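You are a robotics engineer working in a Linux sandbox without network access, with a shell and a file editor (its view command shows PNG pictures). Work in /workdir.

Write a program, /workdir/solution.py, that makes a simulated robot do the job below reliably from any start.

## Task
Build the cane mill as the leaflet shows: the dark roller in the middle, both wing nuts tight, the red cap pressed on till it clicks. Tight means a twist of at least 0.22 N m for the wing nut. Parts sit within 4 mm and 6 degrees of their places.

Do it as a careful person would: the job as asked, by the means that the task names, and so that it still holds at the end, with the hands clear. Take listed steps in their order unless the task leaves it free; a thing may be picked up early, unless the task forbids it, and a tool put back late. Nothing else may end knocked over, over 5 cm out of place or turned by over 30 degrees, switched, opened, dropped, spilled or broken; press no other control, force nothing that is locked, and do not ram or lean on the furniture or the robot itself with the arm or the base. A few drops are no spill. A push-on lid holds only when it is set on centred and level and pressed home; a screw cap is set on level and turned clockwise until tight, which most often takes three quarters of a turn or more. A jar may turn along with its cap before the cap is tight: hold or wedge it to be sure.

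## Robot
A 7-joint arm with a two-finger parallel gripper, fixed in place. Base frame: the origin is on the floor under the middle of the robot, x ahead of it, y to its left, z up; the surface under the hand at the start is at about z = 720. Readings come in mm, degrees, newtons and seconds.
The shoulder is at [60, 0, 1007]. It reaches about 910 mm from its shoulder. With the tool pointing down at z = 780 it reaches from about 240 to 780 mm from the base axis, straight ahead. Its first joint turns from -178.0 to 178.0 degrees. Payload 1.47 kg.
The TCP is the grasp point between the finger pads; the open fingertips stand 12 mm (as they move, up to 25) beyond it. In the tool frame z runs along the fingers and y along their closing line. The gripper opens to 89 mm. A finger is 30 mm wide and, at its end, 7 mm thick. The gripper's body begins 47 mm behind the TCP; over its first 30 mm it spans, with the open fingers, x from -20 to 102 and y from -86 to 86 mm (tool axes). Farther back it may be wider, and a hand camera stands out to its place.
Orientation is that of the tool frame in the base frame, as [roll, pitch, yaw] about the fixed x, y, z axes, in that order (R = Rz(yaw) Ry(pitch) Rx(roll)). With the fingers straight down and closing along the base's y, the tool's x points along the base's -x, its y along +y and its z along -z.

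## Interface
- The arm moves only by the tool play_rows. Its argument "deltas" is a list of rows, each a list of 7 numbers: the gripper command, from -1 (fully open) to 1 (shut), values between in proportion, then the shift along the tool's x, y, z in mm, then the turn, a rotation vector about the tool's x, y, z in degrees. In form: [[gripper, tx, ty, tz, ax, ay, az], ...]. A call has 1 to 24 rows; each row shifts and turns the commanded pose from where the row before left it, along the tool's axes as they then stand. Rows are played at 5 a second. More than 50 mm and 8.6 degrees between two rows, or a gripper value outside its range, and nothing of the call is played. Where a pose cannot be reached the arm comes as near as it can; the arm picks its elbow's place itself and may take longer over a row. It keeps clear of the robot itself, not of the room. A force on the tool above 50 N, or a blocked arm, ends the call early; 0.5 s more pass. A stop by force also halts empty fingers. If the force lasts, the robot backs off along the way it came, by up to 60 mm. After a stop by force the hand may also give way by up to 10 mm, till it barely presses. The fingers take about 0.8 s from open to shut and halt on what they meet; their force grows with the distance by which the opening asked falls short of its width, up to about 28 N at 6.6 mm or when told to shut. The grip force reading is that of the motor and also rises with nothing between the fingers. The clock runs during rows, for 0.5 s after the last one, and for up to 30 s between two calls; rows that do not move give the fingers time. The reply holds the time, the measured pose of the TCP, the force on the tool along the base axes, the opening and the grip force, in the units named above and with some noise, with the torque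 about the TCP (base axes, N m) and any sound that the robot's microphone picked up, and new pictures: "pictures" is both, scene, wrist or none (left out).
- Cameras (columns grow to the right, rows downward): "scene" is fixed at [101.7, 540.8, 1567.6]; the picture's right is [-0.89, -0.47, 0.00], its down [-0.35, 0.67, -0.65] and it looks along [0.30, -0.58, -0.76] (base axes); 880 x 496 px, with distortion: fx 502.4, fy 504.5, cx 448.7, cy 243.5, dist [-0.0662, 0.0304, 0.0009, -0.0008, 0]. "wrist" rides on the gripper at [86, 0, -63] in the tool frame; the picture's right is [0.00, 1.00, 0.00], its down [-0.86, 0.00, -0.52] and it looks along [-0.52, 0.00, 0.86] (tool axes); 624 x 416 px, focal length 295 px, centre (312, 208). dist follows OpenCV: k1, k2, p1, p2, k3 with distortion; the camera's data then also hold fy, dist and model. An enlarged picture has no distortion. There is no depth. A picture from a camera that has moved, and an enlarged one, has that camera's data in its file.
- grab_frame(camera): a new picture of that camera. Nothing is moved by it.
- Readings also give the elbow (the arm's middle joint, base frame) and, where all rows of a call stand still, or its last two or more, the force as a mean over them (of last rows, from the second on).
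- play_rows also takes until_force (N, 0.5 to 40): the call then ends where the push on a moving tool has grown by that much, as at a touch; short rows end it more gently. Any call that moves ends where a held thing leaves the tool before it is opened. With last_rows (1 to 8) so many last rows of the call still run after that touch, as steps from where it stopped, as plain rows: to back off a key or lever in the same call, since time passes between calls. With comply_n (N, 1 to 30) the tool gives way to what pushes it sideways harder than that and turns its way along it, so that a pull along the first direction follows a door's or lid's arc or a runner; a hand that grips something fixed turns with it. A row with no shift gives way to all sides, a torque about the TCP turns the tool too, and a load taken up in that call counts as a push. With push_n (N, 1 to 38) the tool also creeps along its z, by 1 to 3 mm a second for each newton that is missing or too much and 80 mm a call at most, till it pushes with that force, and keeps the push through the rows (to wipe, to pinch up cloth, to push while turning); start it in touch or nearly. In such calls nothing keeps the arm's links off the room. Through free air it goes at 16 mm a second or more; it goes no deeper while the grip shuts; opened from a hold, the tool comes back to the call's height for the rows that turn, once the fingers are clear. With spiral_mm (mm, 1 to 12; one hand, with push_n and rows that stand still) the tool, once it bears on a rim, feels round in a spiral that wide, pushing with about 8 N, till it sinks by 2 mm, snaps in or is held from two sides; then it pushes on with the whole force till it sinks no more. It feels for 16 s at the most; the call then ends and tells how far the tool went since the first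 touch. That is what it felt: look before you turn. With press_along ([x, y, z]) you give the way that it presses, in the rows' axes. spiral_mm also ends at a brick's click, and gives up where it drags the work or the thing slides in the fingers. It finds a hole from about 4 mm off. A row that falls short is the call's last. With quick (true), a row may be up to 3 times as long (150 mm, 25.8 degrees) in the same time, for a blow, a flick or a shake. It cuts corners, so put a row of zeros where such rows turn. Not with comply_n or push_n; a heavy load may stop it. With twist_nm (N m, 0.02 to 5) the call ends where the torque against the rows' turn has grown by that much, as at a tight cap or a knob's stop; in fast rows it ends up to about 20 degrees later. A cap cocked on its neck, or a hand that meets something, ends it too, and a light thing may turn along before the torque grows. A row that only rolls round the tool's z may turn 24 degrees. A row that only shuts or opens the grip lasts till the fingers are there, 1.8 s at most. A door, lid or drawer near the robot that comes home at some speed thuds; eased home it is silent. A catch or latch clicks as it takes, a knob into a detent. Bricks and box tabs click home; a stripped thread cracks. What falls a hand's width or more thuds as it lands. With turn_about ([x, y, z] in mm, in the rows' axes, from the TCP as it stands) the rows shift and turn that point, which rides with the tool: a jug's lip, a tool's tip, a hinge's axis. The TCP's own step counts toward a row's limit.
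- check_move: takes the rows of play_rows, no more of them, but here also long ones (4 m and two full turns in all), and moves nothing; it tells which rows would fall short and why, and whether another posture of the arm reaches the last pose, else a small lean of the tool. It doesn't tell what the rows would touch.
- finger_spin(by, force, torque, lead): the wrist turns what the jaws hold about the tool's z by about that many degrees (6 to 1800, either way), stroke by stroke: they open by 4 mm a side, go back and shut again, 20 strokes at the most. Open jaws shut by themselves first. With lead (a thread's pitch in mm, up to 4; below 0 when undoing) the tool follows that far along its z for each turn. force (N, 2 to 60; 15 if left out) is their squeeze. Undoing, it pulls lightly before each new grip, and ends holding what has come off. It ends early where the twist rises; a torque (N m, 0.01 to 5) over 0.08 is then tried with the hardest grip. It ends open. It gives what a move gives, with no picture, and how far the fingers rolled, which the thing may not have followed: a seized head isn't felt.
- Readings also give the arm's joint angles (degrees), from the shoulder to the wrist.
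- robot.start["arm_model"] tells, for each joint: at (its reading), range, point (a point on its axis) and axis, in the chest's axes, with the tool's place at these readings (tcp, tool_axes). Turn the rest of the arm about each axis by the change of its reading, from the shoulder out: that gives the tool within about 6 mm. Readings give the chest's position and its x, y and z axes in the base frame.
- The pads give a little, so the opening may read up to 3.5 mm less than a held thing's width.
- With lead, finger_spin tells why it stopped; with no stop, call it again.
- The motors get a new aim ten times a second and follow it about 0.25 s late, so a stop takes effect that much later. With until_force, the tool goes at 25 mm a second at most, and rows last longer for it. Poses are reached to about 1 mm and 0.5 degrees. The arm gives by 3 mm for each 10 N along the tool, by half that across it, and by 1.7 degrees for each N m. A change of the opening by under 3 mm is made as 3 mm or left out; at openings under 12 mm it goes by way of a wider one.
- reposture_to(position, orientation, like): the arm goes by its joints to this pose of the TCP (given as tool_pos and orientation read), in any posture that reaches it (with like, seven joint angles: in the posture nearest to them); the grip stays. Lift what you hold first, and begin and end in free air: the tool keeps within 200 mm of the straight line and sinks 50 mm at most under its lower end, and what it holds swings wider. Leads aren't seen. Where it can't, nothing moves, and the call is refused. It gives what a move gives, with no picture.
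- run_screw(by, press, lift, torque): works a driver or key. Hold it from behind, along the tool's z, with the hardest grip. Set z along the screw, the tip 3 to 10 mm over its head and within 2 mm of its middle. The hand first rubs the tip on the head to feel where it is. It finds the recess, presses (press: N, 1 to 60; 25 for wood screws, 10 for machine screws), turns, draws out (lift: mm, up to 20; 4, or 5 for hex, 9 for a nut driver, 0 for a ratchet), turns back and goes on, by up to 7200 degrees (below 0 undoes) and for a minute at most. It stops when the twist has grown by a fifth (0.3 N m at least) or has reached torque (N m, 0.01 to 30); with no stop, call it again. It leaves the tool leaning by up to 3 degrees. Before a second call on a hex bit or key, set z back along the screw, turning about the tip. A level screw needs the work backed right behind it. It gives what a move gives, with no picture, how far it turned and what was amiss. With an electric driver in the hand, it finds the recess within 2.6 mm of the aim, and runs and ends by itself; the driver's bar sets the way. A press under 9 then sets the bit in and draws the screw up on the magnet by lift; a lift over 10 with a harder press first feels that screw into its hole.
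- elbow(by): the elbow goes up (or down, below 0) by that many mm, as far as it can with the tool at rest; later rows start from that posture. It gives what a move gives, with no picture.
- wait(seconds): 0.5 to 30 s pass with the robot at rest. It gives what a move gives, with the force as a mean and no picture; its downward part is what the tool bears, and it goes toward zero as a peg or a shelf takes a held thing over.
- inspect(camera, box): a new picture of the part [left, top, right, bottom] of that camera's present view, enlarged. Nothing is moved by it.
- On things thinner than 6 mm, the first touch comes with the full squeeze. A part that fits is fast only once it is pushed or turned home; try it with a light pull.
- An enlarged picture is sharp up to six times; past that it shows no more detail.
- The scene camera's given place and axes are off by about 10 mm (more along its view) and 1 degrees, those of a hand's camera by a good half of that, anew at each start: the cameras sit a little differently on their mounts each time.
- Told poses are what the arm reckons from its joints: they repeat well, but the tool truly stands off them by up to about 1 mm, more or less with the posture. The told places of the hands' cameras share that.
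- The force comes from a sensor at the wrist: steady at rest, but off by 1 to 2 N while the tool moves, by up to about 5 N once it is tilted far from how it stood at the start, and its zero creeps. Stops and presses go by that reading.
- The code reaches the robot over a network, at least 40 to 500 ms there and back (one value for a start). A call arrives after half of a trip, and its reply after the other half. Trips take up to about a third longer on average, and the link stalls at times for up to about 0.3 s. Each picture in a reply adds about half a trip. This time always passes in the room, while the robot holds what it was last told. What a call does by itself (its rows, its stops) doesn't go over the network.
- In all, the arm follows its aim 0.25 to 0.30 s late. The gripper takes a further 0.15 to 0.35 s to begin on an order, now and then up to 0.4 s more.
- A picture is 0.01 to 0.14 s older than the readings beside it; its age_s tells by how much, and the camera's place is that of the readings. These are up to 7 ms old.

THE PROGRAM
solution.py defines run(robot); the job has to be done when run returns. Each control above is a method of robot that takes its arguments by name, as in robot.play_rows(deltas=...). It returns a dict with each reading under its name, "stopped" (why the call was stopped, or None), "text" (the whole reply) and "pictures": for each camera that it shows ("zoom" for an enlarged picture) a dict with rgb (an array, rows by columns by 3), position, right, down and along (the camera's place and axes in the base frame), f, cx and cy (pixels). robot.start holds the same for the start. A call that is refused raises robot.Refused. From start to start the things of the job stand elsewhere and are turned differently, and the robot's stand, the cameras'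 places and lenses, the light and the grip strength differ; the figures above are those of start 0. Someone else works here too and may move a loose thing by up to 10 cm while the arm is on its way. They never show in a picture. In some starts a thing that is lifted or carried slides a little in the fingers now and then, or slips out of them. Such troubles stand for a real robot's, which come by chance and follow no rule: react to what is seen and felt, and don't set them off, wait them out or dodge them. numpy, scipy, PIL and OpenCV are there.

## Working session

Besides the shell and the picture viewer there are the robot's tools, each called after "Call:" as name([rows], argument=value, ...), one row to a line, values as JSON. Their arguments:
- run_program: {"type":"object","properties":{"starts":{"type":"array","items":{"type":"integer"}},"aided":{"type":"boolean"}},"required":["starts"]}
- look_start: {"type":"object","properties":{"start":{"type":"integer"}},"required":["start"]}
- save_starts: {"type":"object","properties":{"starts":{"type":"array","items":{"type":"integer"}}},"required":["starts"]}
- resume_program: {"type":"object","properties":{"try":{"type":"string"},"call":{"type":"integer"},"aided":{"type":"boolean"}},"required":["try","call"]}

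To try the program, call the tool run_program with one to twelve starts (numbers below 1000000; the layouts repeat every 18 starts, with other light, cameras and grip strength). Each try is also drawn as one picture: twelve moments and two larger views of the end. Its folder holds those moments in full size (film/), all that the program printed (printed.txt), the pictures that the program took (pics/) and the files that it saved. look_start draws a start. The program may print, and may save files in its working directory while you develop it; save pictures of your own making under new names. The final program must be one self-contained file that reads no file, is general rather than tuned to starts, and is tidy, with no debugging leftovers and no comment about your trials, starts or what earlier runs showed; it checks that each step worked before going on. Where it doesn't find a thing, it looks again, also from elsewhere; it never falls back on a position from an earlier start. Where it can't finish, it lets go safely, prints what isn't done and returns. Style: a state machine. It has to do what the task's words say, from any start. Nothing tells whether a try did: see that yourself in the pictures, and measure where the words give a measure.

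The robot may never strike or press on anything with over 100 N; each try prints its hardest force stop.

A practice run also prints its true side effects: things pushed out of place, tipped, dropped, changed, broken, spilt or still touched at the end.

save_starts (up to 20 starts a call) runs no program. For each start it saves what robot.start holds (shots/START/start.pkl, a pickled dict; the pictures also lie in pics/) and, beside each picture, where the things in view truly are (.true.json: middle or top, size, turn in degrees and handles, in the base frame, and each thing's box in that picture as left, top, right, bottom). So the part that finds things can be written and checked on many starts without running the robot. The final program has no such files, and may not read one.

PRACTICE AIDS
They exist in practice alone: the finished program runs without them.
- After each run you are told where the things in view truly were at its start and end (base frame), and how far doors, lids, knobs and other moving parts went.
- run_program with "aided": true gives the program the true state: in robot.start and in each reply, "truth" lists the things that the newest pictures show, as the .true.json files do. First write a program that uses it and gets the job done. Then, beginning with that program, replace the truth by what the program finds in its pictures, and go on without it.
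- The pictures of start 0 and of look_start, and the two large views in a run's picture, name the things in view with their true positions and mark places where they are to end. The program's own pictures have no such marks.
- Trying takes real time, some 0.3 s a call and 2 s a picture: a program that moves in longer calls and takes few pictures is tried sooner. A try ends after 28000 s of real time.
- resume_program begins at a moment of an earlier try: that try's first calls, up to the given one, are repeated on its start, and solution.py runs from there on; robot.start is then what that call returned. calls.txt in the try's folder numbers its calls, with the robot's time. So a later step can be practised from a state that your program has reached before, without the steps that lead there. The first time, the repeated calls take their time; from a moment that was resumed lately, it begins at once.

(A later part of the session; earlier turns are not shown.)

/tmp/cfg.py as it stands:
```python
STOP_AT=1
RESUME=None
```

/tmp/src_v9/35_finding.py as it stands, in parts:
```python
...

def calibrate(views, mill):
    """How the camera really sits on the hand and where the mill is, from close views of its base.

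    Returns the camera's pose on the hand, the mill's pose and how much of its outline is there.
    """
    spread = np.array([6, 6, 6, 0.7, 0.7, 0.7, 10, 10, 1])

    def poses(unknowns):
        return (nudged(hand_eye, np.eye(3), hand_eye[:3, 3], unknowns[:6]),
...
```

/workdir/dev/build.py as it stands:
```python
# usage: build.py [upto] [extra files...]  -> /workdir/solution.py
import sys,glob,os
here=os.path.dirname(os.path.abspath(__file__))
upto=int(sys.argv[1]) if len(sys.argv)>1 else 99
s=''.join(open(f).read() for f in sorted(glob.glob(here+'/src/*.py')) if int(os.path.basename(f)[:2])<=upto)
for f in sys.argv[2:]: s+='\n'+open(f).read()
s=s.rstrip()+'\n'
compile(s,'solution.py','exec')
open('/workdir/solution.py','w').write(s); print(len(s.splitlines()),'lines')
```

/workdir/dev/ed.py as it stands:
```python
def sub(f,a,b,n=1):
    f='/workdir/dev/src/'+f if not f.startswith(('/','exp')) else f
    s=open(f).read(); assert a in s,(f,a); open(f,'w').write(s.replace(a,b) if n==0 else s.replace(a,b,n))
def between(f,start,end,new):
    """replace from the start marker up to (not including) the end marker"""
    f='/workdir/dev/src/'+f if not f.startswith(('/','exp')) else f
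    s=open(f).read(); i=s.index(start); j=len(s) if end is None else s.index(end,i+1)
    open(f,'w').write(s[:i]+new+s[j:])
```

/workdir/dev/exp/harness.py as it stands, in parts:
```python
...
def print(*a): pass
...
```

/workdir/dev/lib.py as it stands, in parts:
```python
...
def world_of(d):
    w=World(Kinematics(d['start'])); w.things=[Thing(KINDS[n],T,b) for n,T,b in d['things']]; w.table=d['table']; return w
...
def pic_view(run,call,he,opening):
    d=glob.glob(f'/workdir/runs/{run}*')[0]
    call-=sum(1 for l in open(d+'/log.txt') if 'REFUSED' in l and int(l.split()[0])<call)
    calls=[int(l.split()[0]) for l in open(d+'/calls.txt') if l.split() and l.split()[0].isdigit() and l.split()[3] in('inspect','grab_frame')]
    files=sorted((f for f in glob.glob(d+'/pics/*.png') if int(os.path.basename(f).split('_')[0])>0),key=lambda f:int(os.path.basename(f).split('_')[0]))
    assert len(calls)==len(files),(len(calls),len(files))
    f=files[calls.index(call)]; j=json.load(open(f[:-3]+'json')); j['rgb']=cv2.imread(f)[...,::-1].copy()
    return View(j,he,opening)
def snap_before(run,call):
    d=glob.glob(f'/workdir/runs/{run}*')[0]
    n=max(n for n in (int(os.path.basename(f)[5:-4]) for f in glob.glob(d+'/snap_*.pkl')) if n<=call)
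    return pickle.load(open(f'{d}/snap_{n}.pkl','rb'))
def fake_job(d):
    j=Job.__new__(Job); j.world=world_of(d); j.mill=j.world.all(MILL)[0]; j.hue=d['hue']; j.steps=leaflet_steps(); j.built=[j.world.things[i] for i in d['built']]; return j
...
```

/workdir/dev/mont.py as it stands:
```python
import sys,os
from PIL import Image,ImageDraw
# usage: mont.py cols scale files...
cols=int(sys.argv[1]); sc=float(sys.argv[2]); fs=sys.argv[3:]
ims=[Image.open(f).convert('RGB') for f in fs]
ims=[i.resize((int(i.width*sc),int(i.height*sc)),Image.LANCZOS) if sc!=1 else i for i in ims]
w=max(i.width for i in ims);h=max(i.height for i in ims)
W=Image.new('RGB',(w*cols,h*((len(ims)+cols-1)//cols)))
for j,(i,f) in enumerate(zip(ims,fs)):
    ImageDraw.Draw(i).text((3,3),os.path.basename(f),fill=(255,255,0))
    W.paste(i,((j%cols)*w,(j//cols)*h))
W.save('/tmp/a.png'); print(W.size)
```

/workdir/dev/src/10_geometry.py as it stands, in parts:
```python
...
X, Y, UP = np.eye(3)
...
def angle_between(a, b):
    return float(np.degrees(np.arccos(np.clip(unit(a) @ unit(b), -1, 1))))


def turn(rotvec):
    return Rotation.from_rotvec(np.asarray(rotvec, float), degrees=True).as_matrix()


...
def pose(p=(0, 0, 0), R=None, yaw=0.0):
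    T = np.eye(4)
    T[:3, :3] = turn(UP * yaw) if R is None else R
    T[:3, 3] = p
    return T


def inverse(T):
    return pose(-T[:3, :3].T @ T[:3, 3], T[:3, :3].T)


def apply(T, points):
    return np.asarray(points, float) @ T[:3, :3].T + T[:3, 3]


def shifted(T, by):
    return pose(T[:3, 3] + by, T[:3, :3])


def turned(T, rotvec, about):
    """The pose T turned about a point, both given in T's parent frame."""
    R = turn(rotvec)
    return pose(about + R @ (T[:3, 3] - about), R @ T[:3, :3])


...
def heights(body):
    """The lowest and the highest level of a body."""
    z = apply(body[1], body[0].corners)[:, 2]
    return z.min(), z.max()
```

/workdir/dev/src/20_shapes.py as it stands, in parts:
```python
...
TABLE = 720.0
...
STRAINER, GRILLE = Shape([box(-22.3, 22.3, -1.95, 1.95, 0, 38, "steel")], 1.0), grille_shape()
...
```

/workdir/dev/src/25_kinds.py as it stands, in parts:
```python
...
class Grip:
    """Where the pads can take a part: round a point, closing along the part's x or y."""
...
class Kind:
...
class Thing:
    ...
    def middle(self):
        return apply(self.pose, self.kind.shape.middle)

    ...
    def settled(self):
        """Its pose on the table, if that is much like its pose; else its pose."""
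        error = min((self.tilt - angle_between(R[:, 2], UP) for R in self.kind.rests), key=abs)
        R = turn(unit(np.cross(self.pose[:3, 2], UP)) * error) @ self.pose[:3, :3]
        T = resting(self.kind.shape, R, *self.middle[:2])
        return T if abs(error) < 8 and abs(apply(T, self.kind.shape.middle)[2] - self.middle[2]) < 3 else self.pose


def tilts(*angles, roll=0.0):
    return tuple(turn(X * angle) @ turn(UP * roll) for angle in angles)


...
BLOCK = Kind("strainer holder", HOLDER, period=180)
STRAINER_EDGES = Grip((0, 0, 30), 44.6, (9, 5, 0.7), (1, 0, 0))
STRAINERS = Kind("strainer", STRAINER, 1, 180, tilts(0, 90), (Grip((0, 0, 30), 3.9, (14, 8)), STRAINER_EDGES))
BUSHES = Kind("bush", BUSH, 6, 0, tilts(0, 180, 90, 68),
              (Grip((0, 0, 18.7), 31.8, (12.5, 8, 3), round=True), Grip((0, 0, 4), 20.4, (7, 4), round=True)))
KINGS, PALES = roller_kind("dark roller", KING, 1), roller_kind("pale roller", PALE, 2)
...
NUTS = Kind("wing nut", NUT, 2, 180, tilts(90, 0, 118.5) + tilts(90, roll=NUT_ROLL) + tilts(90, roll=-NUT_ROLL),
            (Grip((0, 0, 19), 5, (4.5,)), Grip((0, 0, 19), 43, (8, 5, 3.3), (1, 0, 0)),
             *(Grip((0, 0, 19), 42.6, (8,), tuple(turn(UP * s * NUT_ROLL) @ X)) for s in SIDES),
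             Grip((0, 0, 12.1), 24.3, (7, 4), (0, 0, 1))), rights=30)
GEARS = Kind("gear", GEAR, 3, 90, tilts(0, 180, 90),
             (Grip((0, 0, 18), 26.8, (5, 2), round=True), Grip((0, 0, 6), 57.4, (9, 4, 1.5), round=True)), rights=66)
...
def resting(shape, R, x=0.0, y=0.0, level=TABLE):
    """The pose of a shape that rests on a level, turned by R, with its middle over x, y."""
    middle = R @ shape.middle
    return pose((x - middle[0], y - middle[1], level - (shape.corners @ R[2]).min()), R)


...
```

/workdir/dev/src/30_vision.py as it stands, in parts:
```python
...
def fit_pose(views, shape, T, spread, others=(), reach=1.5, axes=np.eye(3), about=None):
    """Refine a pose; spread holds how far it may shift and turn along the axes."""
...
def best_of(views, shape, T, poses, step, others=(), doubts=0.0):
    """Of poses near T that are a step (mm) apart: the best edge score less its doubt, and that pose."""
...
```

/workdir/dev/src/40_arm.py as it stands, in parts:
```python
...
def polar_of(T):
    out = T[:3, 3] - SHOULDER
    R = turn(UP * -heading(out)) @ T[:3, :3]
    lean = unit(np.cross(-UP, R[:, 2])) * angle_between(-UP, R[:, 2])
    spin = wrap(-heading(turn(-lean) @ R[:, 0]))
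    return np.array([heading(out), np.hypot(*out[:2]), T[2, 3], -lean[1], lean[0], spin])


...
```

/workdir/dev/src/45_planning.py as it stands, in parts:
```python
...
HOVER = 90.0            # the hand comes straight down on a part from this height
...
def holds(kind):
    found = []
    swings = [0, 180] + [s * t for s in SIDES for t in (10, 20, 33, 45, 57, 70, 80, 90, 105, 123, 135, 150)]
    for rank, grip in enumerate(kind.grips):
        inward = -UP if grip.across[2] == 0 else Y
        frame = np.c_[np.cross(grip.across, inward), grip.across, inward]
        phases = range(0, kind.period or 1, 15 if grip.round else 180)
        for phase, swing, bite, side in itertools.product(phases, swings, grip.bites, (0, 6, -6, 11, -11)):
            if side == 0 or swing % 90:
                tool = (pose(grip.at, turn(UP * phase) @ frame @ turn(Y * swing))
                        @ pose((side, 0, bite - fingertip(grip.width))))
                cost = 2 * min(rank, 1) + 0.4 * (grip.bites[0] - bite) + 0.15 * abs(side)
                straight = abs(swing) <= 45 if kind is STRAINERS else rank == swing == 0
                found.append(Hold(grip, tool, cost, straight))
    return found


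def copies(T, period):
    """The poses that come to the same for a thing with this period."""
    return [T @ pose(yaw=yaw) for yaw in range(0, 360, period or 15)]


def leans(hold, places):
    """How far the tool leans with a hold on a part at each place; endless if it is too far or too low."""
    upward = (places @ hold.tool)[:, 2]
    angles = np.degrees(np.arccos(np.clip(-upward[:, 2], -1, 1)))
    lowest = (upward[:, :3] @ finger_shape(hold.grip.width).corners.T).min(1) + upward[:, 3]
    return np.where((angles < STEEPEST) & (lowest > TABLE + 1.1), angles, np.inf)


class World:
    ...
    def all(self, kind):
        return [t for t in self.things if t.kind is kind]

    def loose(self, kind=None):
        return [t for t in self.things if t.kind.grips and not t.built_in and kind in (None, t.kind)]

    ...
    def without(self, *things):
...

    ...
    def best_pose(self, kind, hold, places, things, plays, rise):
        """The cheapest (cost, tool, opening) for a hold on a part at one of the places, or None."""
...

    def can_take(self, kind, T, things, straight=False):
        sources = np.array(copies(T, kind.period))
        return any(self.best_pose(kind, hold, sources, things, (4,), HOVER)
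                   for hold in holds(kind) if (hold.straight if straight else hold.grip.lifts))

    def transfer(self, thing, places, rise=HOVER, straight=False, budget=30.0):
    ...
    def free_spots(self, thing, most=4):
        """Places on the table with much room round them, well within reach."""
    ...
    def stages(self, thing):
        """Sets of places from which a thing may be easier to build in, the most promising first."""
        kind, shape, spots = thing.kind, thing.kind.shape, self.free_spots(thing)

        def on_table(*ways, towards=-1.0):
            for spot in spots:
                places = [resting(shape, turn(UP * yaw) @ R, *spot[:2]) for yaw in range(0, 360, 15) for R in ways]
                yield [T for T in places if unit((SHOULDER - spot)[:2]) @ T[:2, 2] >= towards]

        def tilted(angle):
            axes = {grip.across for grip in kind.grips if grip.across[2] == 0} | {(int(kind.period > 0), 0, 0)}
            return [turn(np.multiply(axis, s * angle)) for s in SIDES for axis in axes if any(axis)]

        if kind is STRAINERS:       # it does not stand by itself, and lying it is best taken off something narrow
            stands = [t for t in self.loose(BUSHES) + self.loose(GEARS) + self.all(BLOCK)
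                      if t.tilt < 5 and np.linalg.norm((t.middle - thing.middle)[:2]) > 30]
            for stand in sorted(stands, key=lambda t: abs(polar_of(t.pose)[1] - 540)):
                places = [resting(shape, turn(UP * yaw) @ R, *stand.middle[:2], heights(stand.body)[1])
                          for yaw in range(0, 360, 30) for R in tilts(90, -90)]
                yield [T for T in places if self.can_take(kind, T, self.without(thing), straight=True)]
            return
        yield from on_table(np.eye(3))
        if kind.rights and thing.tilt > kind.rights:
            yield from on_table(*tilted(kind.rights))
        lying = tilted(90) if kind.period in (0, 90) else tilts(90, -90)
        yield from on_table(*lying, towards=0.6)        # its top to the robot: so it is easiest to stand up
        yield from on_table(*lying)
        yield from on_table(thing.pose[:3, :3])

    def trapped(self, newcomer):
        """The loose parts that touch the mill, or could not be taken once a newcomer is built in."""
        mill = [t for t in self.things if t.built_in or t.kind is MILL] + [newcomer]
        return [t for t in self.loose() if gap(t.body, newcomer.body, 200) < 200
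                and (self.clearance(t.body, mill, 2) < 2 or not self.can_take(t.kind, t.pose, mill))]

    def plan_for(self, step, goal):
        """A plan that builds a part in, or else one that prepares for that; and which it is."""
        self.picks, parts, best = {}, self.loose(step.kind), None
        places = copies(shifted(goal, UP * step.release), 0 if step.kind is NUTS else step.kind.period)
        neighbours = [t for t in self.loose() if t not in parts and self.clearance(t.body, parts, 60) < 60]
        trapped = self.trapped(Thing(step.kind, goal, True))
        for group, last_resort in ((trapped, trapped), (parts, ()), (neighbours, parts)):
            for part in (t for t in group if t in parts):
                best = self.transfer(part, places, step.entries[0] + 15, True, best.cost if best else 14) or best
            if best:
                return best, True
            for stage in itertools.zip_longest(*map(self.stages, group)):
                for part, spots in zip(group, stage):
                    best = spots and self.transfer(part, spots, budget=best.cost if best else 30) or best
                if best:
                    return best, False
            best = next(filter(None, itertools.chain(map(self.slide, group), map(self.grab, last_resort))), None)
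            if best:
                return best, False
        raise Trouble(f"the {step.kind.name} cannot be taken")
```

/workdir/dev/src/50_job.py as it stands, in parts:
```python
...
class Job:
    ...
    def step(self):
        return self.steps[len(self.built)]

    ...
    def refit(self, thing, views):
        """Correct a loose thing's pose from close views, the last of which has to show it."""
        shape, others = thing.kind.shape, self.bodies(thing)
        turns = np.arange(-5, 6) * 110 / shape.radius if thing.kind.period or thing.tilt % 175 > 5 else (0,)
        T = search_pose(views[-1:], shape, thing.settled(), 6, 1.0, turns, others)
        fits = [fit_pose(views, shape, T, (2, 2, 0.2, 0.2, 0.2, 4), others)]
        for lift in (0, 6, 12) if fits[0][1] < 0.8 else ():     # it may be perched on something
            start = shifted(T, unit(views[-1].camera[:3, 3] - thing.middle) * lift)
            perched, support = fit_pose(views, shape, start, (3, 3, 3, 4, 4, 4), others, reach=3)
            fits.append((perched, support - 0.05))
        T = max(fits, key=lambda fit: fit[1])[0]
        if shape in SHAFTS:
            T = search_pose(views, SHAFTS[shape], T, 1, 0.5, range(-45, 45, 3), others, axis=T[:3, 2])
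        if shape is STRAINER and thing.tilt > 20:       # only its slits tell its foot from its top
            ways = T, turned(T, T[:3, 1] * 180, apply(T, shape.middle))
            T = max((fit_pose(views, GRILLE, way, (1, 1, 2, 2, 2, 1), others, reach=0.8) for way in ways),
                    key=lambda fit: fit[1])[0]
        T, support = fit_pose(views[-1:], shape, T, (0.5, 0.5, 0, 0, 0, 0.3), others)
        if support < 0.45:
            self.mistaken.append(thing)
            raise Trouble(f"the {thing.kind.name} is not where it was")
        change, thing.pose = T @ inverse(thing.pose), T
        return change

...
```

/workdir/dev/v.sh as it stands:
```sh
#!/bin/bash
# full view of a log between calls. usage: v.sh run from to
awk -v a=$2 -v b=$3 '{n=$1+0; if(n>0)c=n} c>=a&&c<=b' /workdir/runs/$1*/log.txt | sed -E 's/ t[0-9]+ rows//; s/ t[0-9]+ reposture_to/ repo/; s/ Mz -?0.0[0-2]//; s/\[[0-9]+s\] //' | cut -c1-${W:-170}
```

```bash
cd /workdir/runs/043_start90; python ../../dev/mont.py 3 0.62 ov_0114_x.jpg ov_0128* ov_0138* ov_0155* ov_0217* ov_0228*; cd ../../dev;  W=140 ./v.sh 043_start90 128 134
```

```text
(1158, 514)
  128 fit strainer s 0.85 d(tool) [-0. 1. 0.2] rot [0.4 -0. 0.4]
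  129 1r z19 -> part [-50.2 -0.2 54.] yaw 90.0 tilt 0.1 e[-0.7 -0.1 0.4] F [0. 0. -0.6] w 4.10 
  130 13r z32 {uf: 6} -> part [-49.3 -0.8 52.7] yaw 89.9 tilt 0.1 F [-0.1 0.1 -0.5] w 4.10 @3: touch
  131 13r z33 {uf: 9} -> part [-49. -0. 32.9] yaw 89.9 tilt 0.1 F [0. 0.2 0.8] w 4.10 @8: touch
  132 7r z12 {uf: 6} -> part [-49. -0.1 32.9] yaw 89.9 tilt 0.1 F [0.2 0.2 0.3] w 4.10 @2: touch
  133 8r z13 {uf: 9} -> part [-48.9 -0.3 32.8] yaw 90.1 tilt 0.3 F [0. 0.2 0.1] w 4.10 @3: touch
  134 3r z0 -> at [529.4 -77.7 799.2] e[0.6 -0.5 1.] F [-0.1 0.1 -0.4] w 10.80 
134 CHECK strainer
```

View /tmp/a.png

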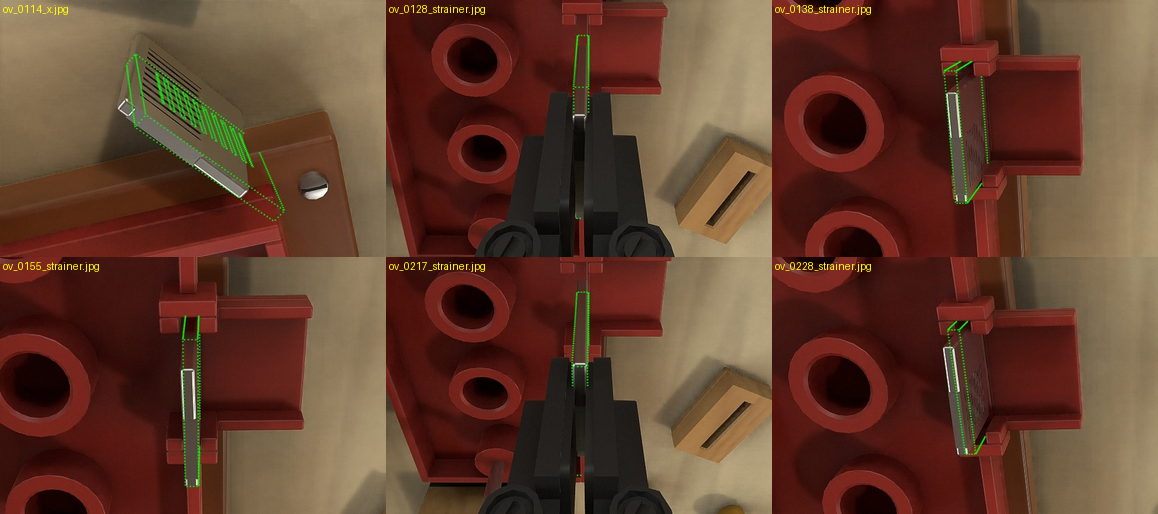

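```bash
cd /workdir/dev; python - <<'E'
from ed import *
between('50_job.py','''        if shape is STRAINER and thing.tilt > 20:''','''        T, support = fit_pose(views[-1:], shape, T, (0.5, 0.5, 0, 0, 0, 0.3), others)''','''        if shape is STRAINER and (self.troubles or thing.tilt > 20):
            T = Thing(STRAINERS, by_slits(views, T, others)).settled()
''')
s=open('src/35_finding.py').read()
a=s.index('def calibrate(')
s=s[:a]+'''def by_slits(views, T, others):
    """The pose of a strainer that may have tumbled: only its slits tell which edge is its foot."""
    fits, ticks = [], np.arange(-4.0, 4.1)
    for angle in (0, 90, 180, 270):
        way = turned(T, T[:3, 1] * angle, apply(T, GRILLE.middle))
        way = best_of(views, GRILLE, way, [way @ pose((x, 0, z)) for x in ticks for z in ticks], 0.7, others)[1]
        way, support = fit_pose(views, GRILLE, way, (2, 2, 2, 3, 3, 3), others, reach=0.8)
        fits.append((support + 0.04 * (angle == 0), way))
    return max(fits, key=lambda fit: fit[0])[1]


'''+s[a:]
open('src/35_finding.py','w').write(s)
sub('25_kinds.py','''STRAINERS = Kind("strainer", STRAINER, 1, 180, tilts(0, 90), (Grip((0, 0, 30), 3.9, (14, 8)), STRAINER_EDGES))
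''','''STRAINERS = Kind("strainer", STRAINER, 1, 180, tilts(0, 90),
                 (Grip((0, 0, 30), 3.9, (14, 8)), STRAINER_EDGES, Grip((0, 0, 19), 38, (0.7,), (0, 0, 1))))
''')
sub('45_planning.py','straight = abs(swing) <= 45 if kind is STRAINERS else rank == swing == 0','straight = rank < 2 and abs(swing) <= 45 if kind is STRAINERS else rank == swing == 0')
between('45_planning.py','''        if kind is STRAINERS:       # it does not stand''','''        yield from on_table(np.eye(3))''','')
sub('45_planning.py','''    def trapped(self, newcomer):''','''    def stands(self, strainer, goals):
        """The stages for a strainer: it does not stand by itself, but lying on something narrow it can be tipped up."""
        others, level = self.without(strainer), np.array([pose((0, 0, TABLE + 99), R) for R in tilts(90, -90)])
        fitting = [hold for hold in holds(STRAINERS) if hold.straight and leans(hold, level).min() < 50
                   and hold not in self.failed_holds and self.best_pose(STRAINERS, hold, goals, others, (3.5,), HOVER)]
        fitting = sorted(fitting, key=lambda hold: hold.cost)[:6]
        stands = [t for t in self.loose(BUSHES) + self.loose(GEARS) + self.all(BLOCK)
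                  if t.tilt < 5 and np.linalg.norm((t.middle - strainer.middle)[:2]) > 30]
        for stand in sorted(stands, key=lambda t: abs(polar_of(t.pose)[1] - 540)):
            places = [resting(STRAINER, turn(UP * yaw) @ turn(X * 90), *stand.middle[:2], heights(stand.body)[1])
                      for yaw in range(0, 360, 30)]
            yield [T for T in places if any(self.best_pose(STRAINERS, hold, np.array(copies(T, 180)), others, (8,), HOVER)
                                            for hold in fitting)]

    def trapped(self, newcomer):''')
sub('45_planning.py','''        places = copies(shifted(goal, UP * step.release), 0 if step.kind is NUTS else step.kind.period)
''','''        places = np.array(copies(shifted(goal, UP * step.release), 0 if step.kind is NUTS else step.kind.period))
        budget = 22 if step.kind is STRAINERS else 14       # past this cost, a part is set down in a better way first
''')
sub('45_planning.py','best.cost if best else 14) or best','best.cost if best else budget) or best')
sub('45_planning.py','''            for stage in itertools.zip_longest(*map(self.stages, group)):
''','''            stages = [self.stands(t, places) if t.kind is STRAINERS else self.stages(t) for t in group]
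            for stage in itertools.zip_longest(*stages):
''')
sub('45_planning.py','''    def can_take(self, kind, T, things, straight=False):
        sources = np.array(copies(T, kind.period))
        return any(self.best_pose(kind, hold, sources, things, (4,), HOVER)
                   for hold in holds(kind) if (hold.straight if straight else hold.grip.lifts))
''','''    def can_take(self, kind, T, things):
        sources = np.array(copies(T, kind.period))
        return any(self.best_pose(kind, hold, sources, things, (4,), HOVER) for hold in holds(kind) if hold.grip.lifts)
''')
E
grep -n "def between" -A8 ed.py | head -12; grep -n "STRAINER and" -A3 src/50_job.py
cat > t_.py <<'E'
from lib import *
for run,call in (('043_start90',114),('043_start90',121),('043_start90',155),('043_start90',211),('042_start100',133),('042_start91',109),('042_start99',110),('041_start99',66),('041_start90',66),('042_start90',90)):
    d=snap_before(run,call); w=world_of(d); s=w.all(STRAINERS)[0]; j=fake_job(d); s=j.world.all(STRAINERS)[0]; j.troubles=[1]; j.mistaken=[]
    try: V=[pic_view(run,c,d['he'],88.8) for c in (call-3,call)]
    except Exception as e: print(run,call,'noview'); continue
    old=s.pose.copy(); t=time.time()
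    try: j.refit(s,V)
    except Trouble as e: print(e)
    print(run,call,'z was',old[:3,2].round(2).tolist(),'now',s.pose[:3,2].round(2).tolist(),s.middle,'%.1fs'%(time.time()-t))
E
python t_.py
```

```text
4:def between(f,start,end,new):
5-    """replace from the start marker up to (not including) the end marker"""
6-    f='/workdir/dev/src/'+f if not f.startswith(('/','exp')) else f
7-    s=open(f).read(); i=s.index(start); j=len(s) if end is None else s.index(end,i+1)
8-    open(f,'w').write(s[:i]+new+s[j:])
238:        if shape is STRAINER and (self.troubles or thing.tilt > 20):
239-            T = Thing(STRAINERS, by_slits(views, T, others)).settled()
240-        T, support = fit_pose(views[-1:], shape, T, (0.5, 0.5, 0, 0, 0, 0.3), others)
241-        if support < 0.45:
043_start90 114 z was [-0.07, -0.2, -0.98] now [0.82, 0.57, 0.0] [500.7  32.1 742.4] 0.9s
043_start90 121 z was [0.05, 0.13, 0.99] now [0.82, 0.57, 0.0] [496.8  32.2 742.3] 0.8s
043_start90 155 z was [0.0, 0.0, 1.0] now [-0.01, -1.0, -0.03] [527.9 -78.8 767.6] 0.8s
043_start90 211 z was [-0.01, -0.06, 1.0] now [0.03, -1.0, -0.05] [529.8 -78.1 770.2] 0.8s
042_start100 133 z was [-0.5, -0.87, -0.0] now [-0.5, -0.86, -0.11] [231.9 360.9 744.4] 0.7s
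042_start91 109 z was [-0.5, -0.87, -0.0] now [0.5, 0.86, 0.05] [376.7 106.6 744. ] 0.7s
042_start99 110 z was [1.0, -0.0, -0.0] now [-1.0, 0.03, 0.0] [325.5 529.  744.4] 0.6s
041_start99 66 z was [0.0, 0.0, 1.0] now [-0.0, -0.01, 1.0] [374.  132.5 744. ] 0.5s
041_start90 66 z was [0.0, 0.0, 1.0] now [-0.01, -0.01, 1.0] [439.7  27.2 748.5] 0.7s
042_start90 90 noview
```

```bash
cd /workdir/dev; python - <<'E'
from ed import *
between('35_finding.py','''def by_slits(''','''def calibrate(''','''def by_slits(views, T, others):
    """The pose of a strainer that may have tumbled: only its slits tell which edge is its foot."""
    fits, ticks = [], np.arange(-4.0, 4.1)
    for angle in (0, 90, 180, 270):
        way = turned(T, T[:3, 1] * angle, apply(T, GRILLE.middle))
        way = best_of(views, GRILLE, way, [way @ pose((x, 0, z)) for x in ticks for z in ticks], 0.7, others)[1]
        way, support = fit_pose(views, GRILLE, way, (2, 2, 2, 1, 4, 1), others, 0.8, way[:3, :3])
        upright = angle == 0 and T[2, 2] > 0.95         # then it is seen nearly edge on, and the slits add little
        fits.append((support + 0.05, T) if upright else (support, way))
    return max(fits, key=lambda fit: fit[0])[1]


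''')
E
python t_.py | cut -c1-120; cat > t2_.py <<'E'
from lib import *
def lean(T): return angle_between(T[:3,2],-UP)
for run,call,fix in (('043_start91',95,0),('043_start91',95,180),('043_start100',133,0),('043_start100',133,180),('043_start90',114,1),('043_start90',155,1),('042_start99',95,0),('042_start99',95,180),('042_start100',110,180)):
    d=snap_before(run,call); j=fake_job(d); w=j.world; s=w.all(STRAINERS)[0]; j.troubles=[1]; j.mistaken=[]
    if fix==1: j.refit(s,[pic_view(run,c,d['he'],88.8) for c in (call-3,call)])
    else: s.pose=turned(s.pose,s.pose[:3,1]*fix,s.middle)
    print(run,call,fix)
    for k in range(5):
        t=time.time()
        try: p,b=w.plan_for(j.steps[0],j.mill.pose@j.steps[0].place)
        except Trouble as e: print('  ',e,'%.0fs'%(time.time()-t)); break
        h=p.hold; print(f'   {p.thing.kind.name} {p.thing.middle}@{p.thing.tilt:.0f} b={b} w{h.grip.width} rough={h.rough} c{p.cost:.1f} lean {lean(p.pick):.0f}/{lean(p.drop):.0f} spin {polar_of(p.pick)[5]:.0f}/{polar_of(p.drop)[5]:.0f} {time.time()-t:.0f}s')
        if b or h.rough: break
        p.thing.pose=p.drop@inverse(h.tool)
E
timeout 560 python t2_.py
```

```text
043_start90 114 z was [-0.07, -0.2, -0.98] now [0.82, 0.57, 0.0] [500.7  32.1 742.4] 0.7s
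043_start90 121 z was [0.05, 0.13, 0.99] now [0.82, 0.57, 0.0] [496.8  32.2 742.3] 0.7s
043_start90 155 z was [0.0, 0.0, 1.0] now [-0.01, -1.0, -0.03] [527.9 -78.9 767.6] 0.6s
043_start90 211 z was [-0.01, -0.06, 1.0] now [0.03, -1.0, -0.05] [529.8 -78.1 770.2] 0.8s
042_start100 133 z was [-0.5, -0.87, -0.0] now [-0.5, -0.86, -0.11] [231.9 360.9 744.4] 0.8s
042_start91 109 z was [-0.5, -0.87, -0.0] now [0.5, 0.86, 0.05] [376.7 106.6 744. ] 0.7s
042_start99 110 z was [1.0, -0.0, -0.0] now [-1.0, 0.03, -0.0] [325.5 529.  744.4] 0.7s
041_start99 66 z was [0.0, 0.0, 1.0] now [-0.0, -0.0, 1.0] [374.  132.4 743.8] 0.7s
041_start90 66 z was [0.0, 0.0, 1.0] now [-0.0, 0.0, 1.0] [438.8  25.6 743.8] 0.8s
042_start90 90 noview
043_start91 95 0
   gear [ 424.8 -203.2  731. ]@0 b=False w26.8 rough=False c0.1 lean 0/0 spin 76/3 32s
   bush [416.3 -71.6 731.5]@0 b=False w31.8 rough=False c0.2 lean 0/0 spin -56/6 31s
   wing nut [327.5 -92.4 729.3]@90 b=False w43 rough=False c6.4 lean 0/60 spin 2/-18 34s
   the strainer cannot be taken 44s
043_start91 95 180
   gear [ 424.8 -203.2  731. ]@0 b=False w26.8 rough=False c0.1 lean 0/0 spin 76/3 34s
   bush [416.3 -71.6 731.5]@0 b=False w31.8 rough=False c0.2 lean 0/0 spin -56/6 32s
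   wing nut [327.5 -92.4 729.3]@90 b=False w43 rough=False c6.4 lean 0/60 spin 2/-18 33s
   the strainer cannot be taken 43s
043_start100 133 0
   strainer [363.1  -6.  722. ]@90 b=False w38 rough=False c2.2 lean 0/0 spin -20/8 4s
   strainer [ 542.6 -194.9  744. ]@90 b=True w44.6 rough=False c13.3 lean 57/33 spin -85/3 2s
043_start100 133 180
   strainer [363.1  -6.  722. ]@90 b=False w38 rough=False c3.5 lean 0/0 spin 160/8 3s
   strainer [ 542.6 -194.9  744. ]@90 b=True w44.6 rough=False c13.3 lean 57/33 spin -85/3 3s
043_start90 114 1
   strainer [500.7  32.1 742.4]@90 b=False w9.0 rough=True c-0.2 lean 0/0 spin -26/-26 10s
043_start90 155 1
   strainer [527.9 -78.9 767.6]@92 b=False w5.0 rough=True c-1.5 lean 0/0 spin -100/-100 10s
042_start99 95 0
   strainer [400.3  48.5 733.4]@61 b=False w44.6 rough=False c12.8 lean 20/10 spin 164/-3 6s
   strainer [333.2 427.8 745. ]@90 b=True w44.6 rough=False c11.0 lean 45/45 spin -3/-162 2s
042_start99 95 180
   head beam [376.8 -85.3 726. ]@0 b=False w42 rough=False c0.1 lean 0/0 spin 76/3 14s
   strainer [400.3  48.5 733.4]@119 b=False w44.6 rough=False c9.0 lean 7/33 spin -16/-3 6s
   strainer [333.2 427.8 745. ]@90 b=True w44.6 rough=False c11.0 lean 45/45 spin -3/-162 2s
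042_start100 110 180
   dark roller [387.   92.8 798. ]@0 b=False w9.6 rough=False c0.0 lean 0/0 spin -8/-3 10s
   gear [386.6 -47.9 731. ]@0 b=False w26.8 rough=False c0.0 lean 0/0 spin -14/-3 10s
   bush [303.6 112.  731.5]@0 b=False w31.8 rough=False c0.4 lean 0/0 spin -37/-69 10s
   the strainer cannot be taken 19s
```

```bash
cd /workdir/dev; python - <<'E'
from ed import *
sub('25_kinds.py','''                 (Grip((0, 0, 30), 3.9, (14, 8)), STRAINER_EDGES, Grip((0, 0, 19), 38, (0.7,), (0, 0, 1))))
''','''                 (Grip((0, 0, 30), 3.9, (14, 8)), STRAINER_EDGES, Grip((0, 0, 8), 44.6, (0.7,), (1, 0, 0)),
                  Grip((0, 0, 19), 38, (5, 0.7), (0, 0, 1))))
''')
s=open('t2_.py').read()
s=s.replace("for run,call,fix in (('043_start91',95,0),('043_start91',95,180),('043_start100',133,0),('043_start100',133,180),('043_start90',114,1),('043_start90',155,1),('042_start99',95,0),('042_start99',95,180),('042_start100',110,180)):",
"for run,call,fix in (('043_start91',95,0),('043_start91',95,180),('042_start100',110,180),('043_start90',114,2),('043_start91',95,2),('042_start99',95,2)):")
s=s.replace("    else: s.pose=turned(s.pose,s.pose[:3,1]*fix,s.middle)\n","    elif fix==2: s.pose=resting(STRAINER,turn(UP*30)@turn(Y*90),*w.free_spots(s)[0][:2])\n    else: s.pose=turned(s.pose,s.pose[:3,1]*fix,s.middle); s.pose=s.settled()\n")
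open('t2_.py','w').write(s)
E
timeout 560 python t2_.py
```

```text
043_start91 95 0
   strainer [ 391.7 -113.4  722.1]@90 b=False w44.6 rough=False c2.2 lean 0/0 spin 96/-12 5s
   strainer [ 475.4 -383.5  744. ]@90 b=True w44.6 rough=False c12.5 lean 57/33 spin -13/-17 2s
043_start91 95 180
   strainer [ 391.7 -113.4  722.1]@90 b=False w44.6 rough=False c2.2 lean 0/0 spin -80/-12 3s
   strainer [ 475.4 -383.5  744. ]@90 b=True w44.6 rough=False c12.5 lean 57/33 spin -13/-17 3s
042_start100 110 180
   dark roller [387.   92.8 798. ]@0 b=False w9.6 rough=False c0.0 lean 0/0 spin -8/-3 11s
   strainer [328.1  17.7 722. ]@90 b=False w44.6 rough=False c2.0 lean 0/0 spin -21/-22 4s
   strainer [ 543.1 -194.9  744. ]@90 b=True w44.6 rough=False c14.7 lean 45/45 spin -23/3 3s
043_start90 114 2
   strainer [374.5 349.3 742.3]@90 b=False w38 rough=False c9.0 lean 33/57 spin -71/103 3s
   strainer [478.8 369.8 745. ]@90 b=True w44.6 rough=False c11.2 lean 57/33 spin 12/-9 3s
043_start91 95 2
   strainer [347.7 319.6 742.3]@90 b=False w38 rough=False c9.4 lean 33/57 spin -70/18 4s
   strainer [ 475.4 -383.5  744. ]@90 b=True w44.6 rough=False c13.3 lean 57/33 spin -75/-17 2s
042_start99 95 2
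   strainer [ 305.1 -377.4  742.3]@90 b=False w4.0 rough=True c-1.4 lean 0/0 spin 93/93 14s
```

```bash
cd /workdir/dev; ls; ls src exp; wc -l src/*; cat exp/e_drop.py; cat dbuild.py; ls /workdir/runs | tail -20
```

```text
build.py
caltest.py
dbuild.py
drops.pkl
drops_stat.py
drops_where.py
droptest.py
droptest2.py
droptest3.py
droptest4.py
ed.py
exp
f.sh
findtest.py
he0.pkl
lib.py
m.py
mini.py
mont.py
orth.py
plantest.py
presses.py
searchtest.py
seats.sh
shapefit.py
showv.py
src
stocktest.py
survey
t2_.py
t_.py
tk.py
twists.py
v.sh
views0.pkl
views1.pkl
waytest.py
exp:
e1.py
e2.py
e_drop.py
harness.py
survey1.py

src:
10_geometry.py
20_shapes.py
25_kinds.py
30_vision.py
35_finding.py
40_arm.py
45_planning.py
50_job.py
   271 src/10_geometry.py
   107 src/20_shapes.py
   136 src/25_kinds.py
   210 src/30_vision.py
   375 src/35_finding.py
   210 src/40_arm.py
   372 src/45_planning.py
   642 src/50_job.py
  2323 total
def EXPERIMENT(j):
    orig=Job.carry_over
    def once(s,height,rise):
        Job.carry_over=orig
        end=shifted(s.plan.drop,UP*height)
        path=s.world.low_way(s.arm.aim,end,s.world.without(s.part),(s.part.kind.shape,s.grasp),s.overlap)
        s.arm.follow(path[:7]); s.arm.set_jaws(16); s.arm.set_jaws(0)
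        raise Trouble('deliberate')
    Job.carry_over=once
    j.run()
# usage: dbuild.py stop_at [snapshot|-] [extra files]
import sys,subprocess,base64,os
os.chdir('/workdir/dev')
snap=sys.argv[2] if len(sys.argv)>2 and sys.argv[2]!='-' else None
open('/tmp/cfg.py','w').write(f"STOP_AT={sys.argv[1]}\nRESUME={base64.b64encode(open(snap,'rb').read()) if snap else None!r}\n")
subprocess.run(['python','build.py','99','/tmp/cfg.py','exp/harness.py',*sys.argv[3:]])
038_start85
038_start86
039_start81
040_start81
041_start100
041_start104
041_start90
041_start91
041_start97
041_start99
042_start100
042_start104
042_start90
042_start91
042_start97
042_start99
043_start100
043_start90
043_start91
043_start99
```

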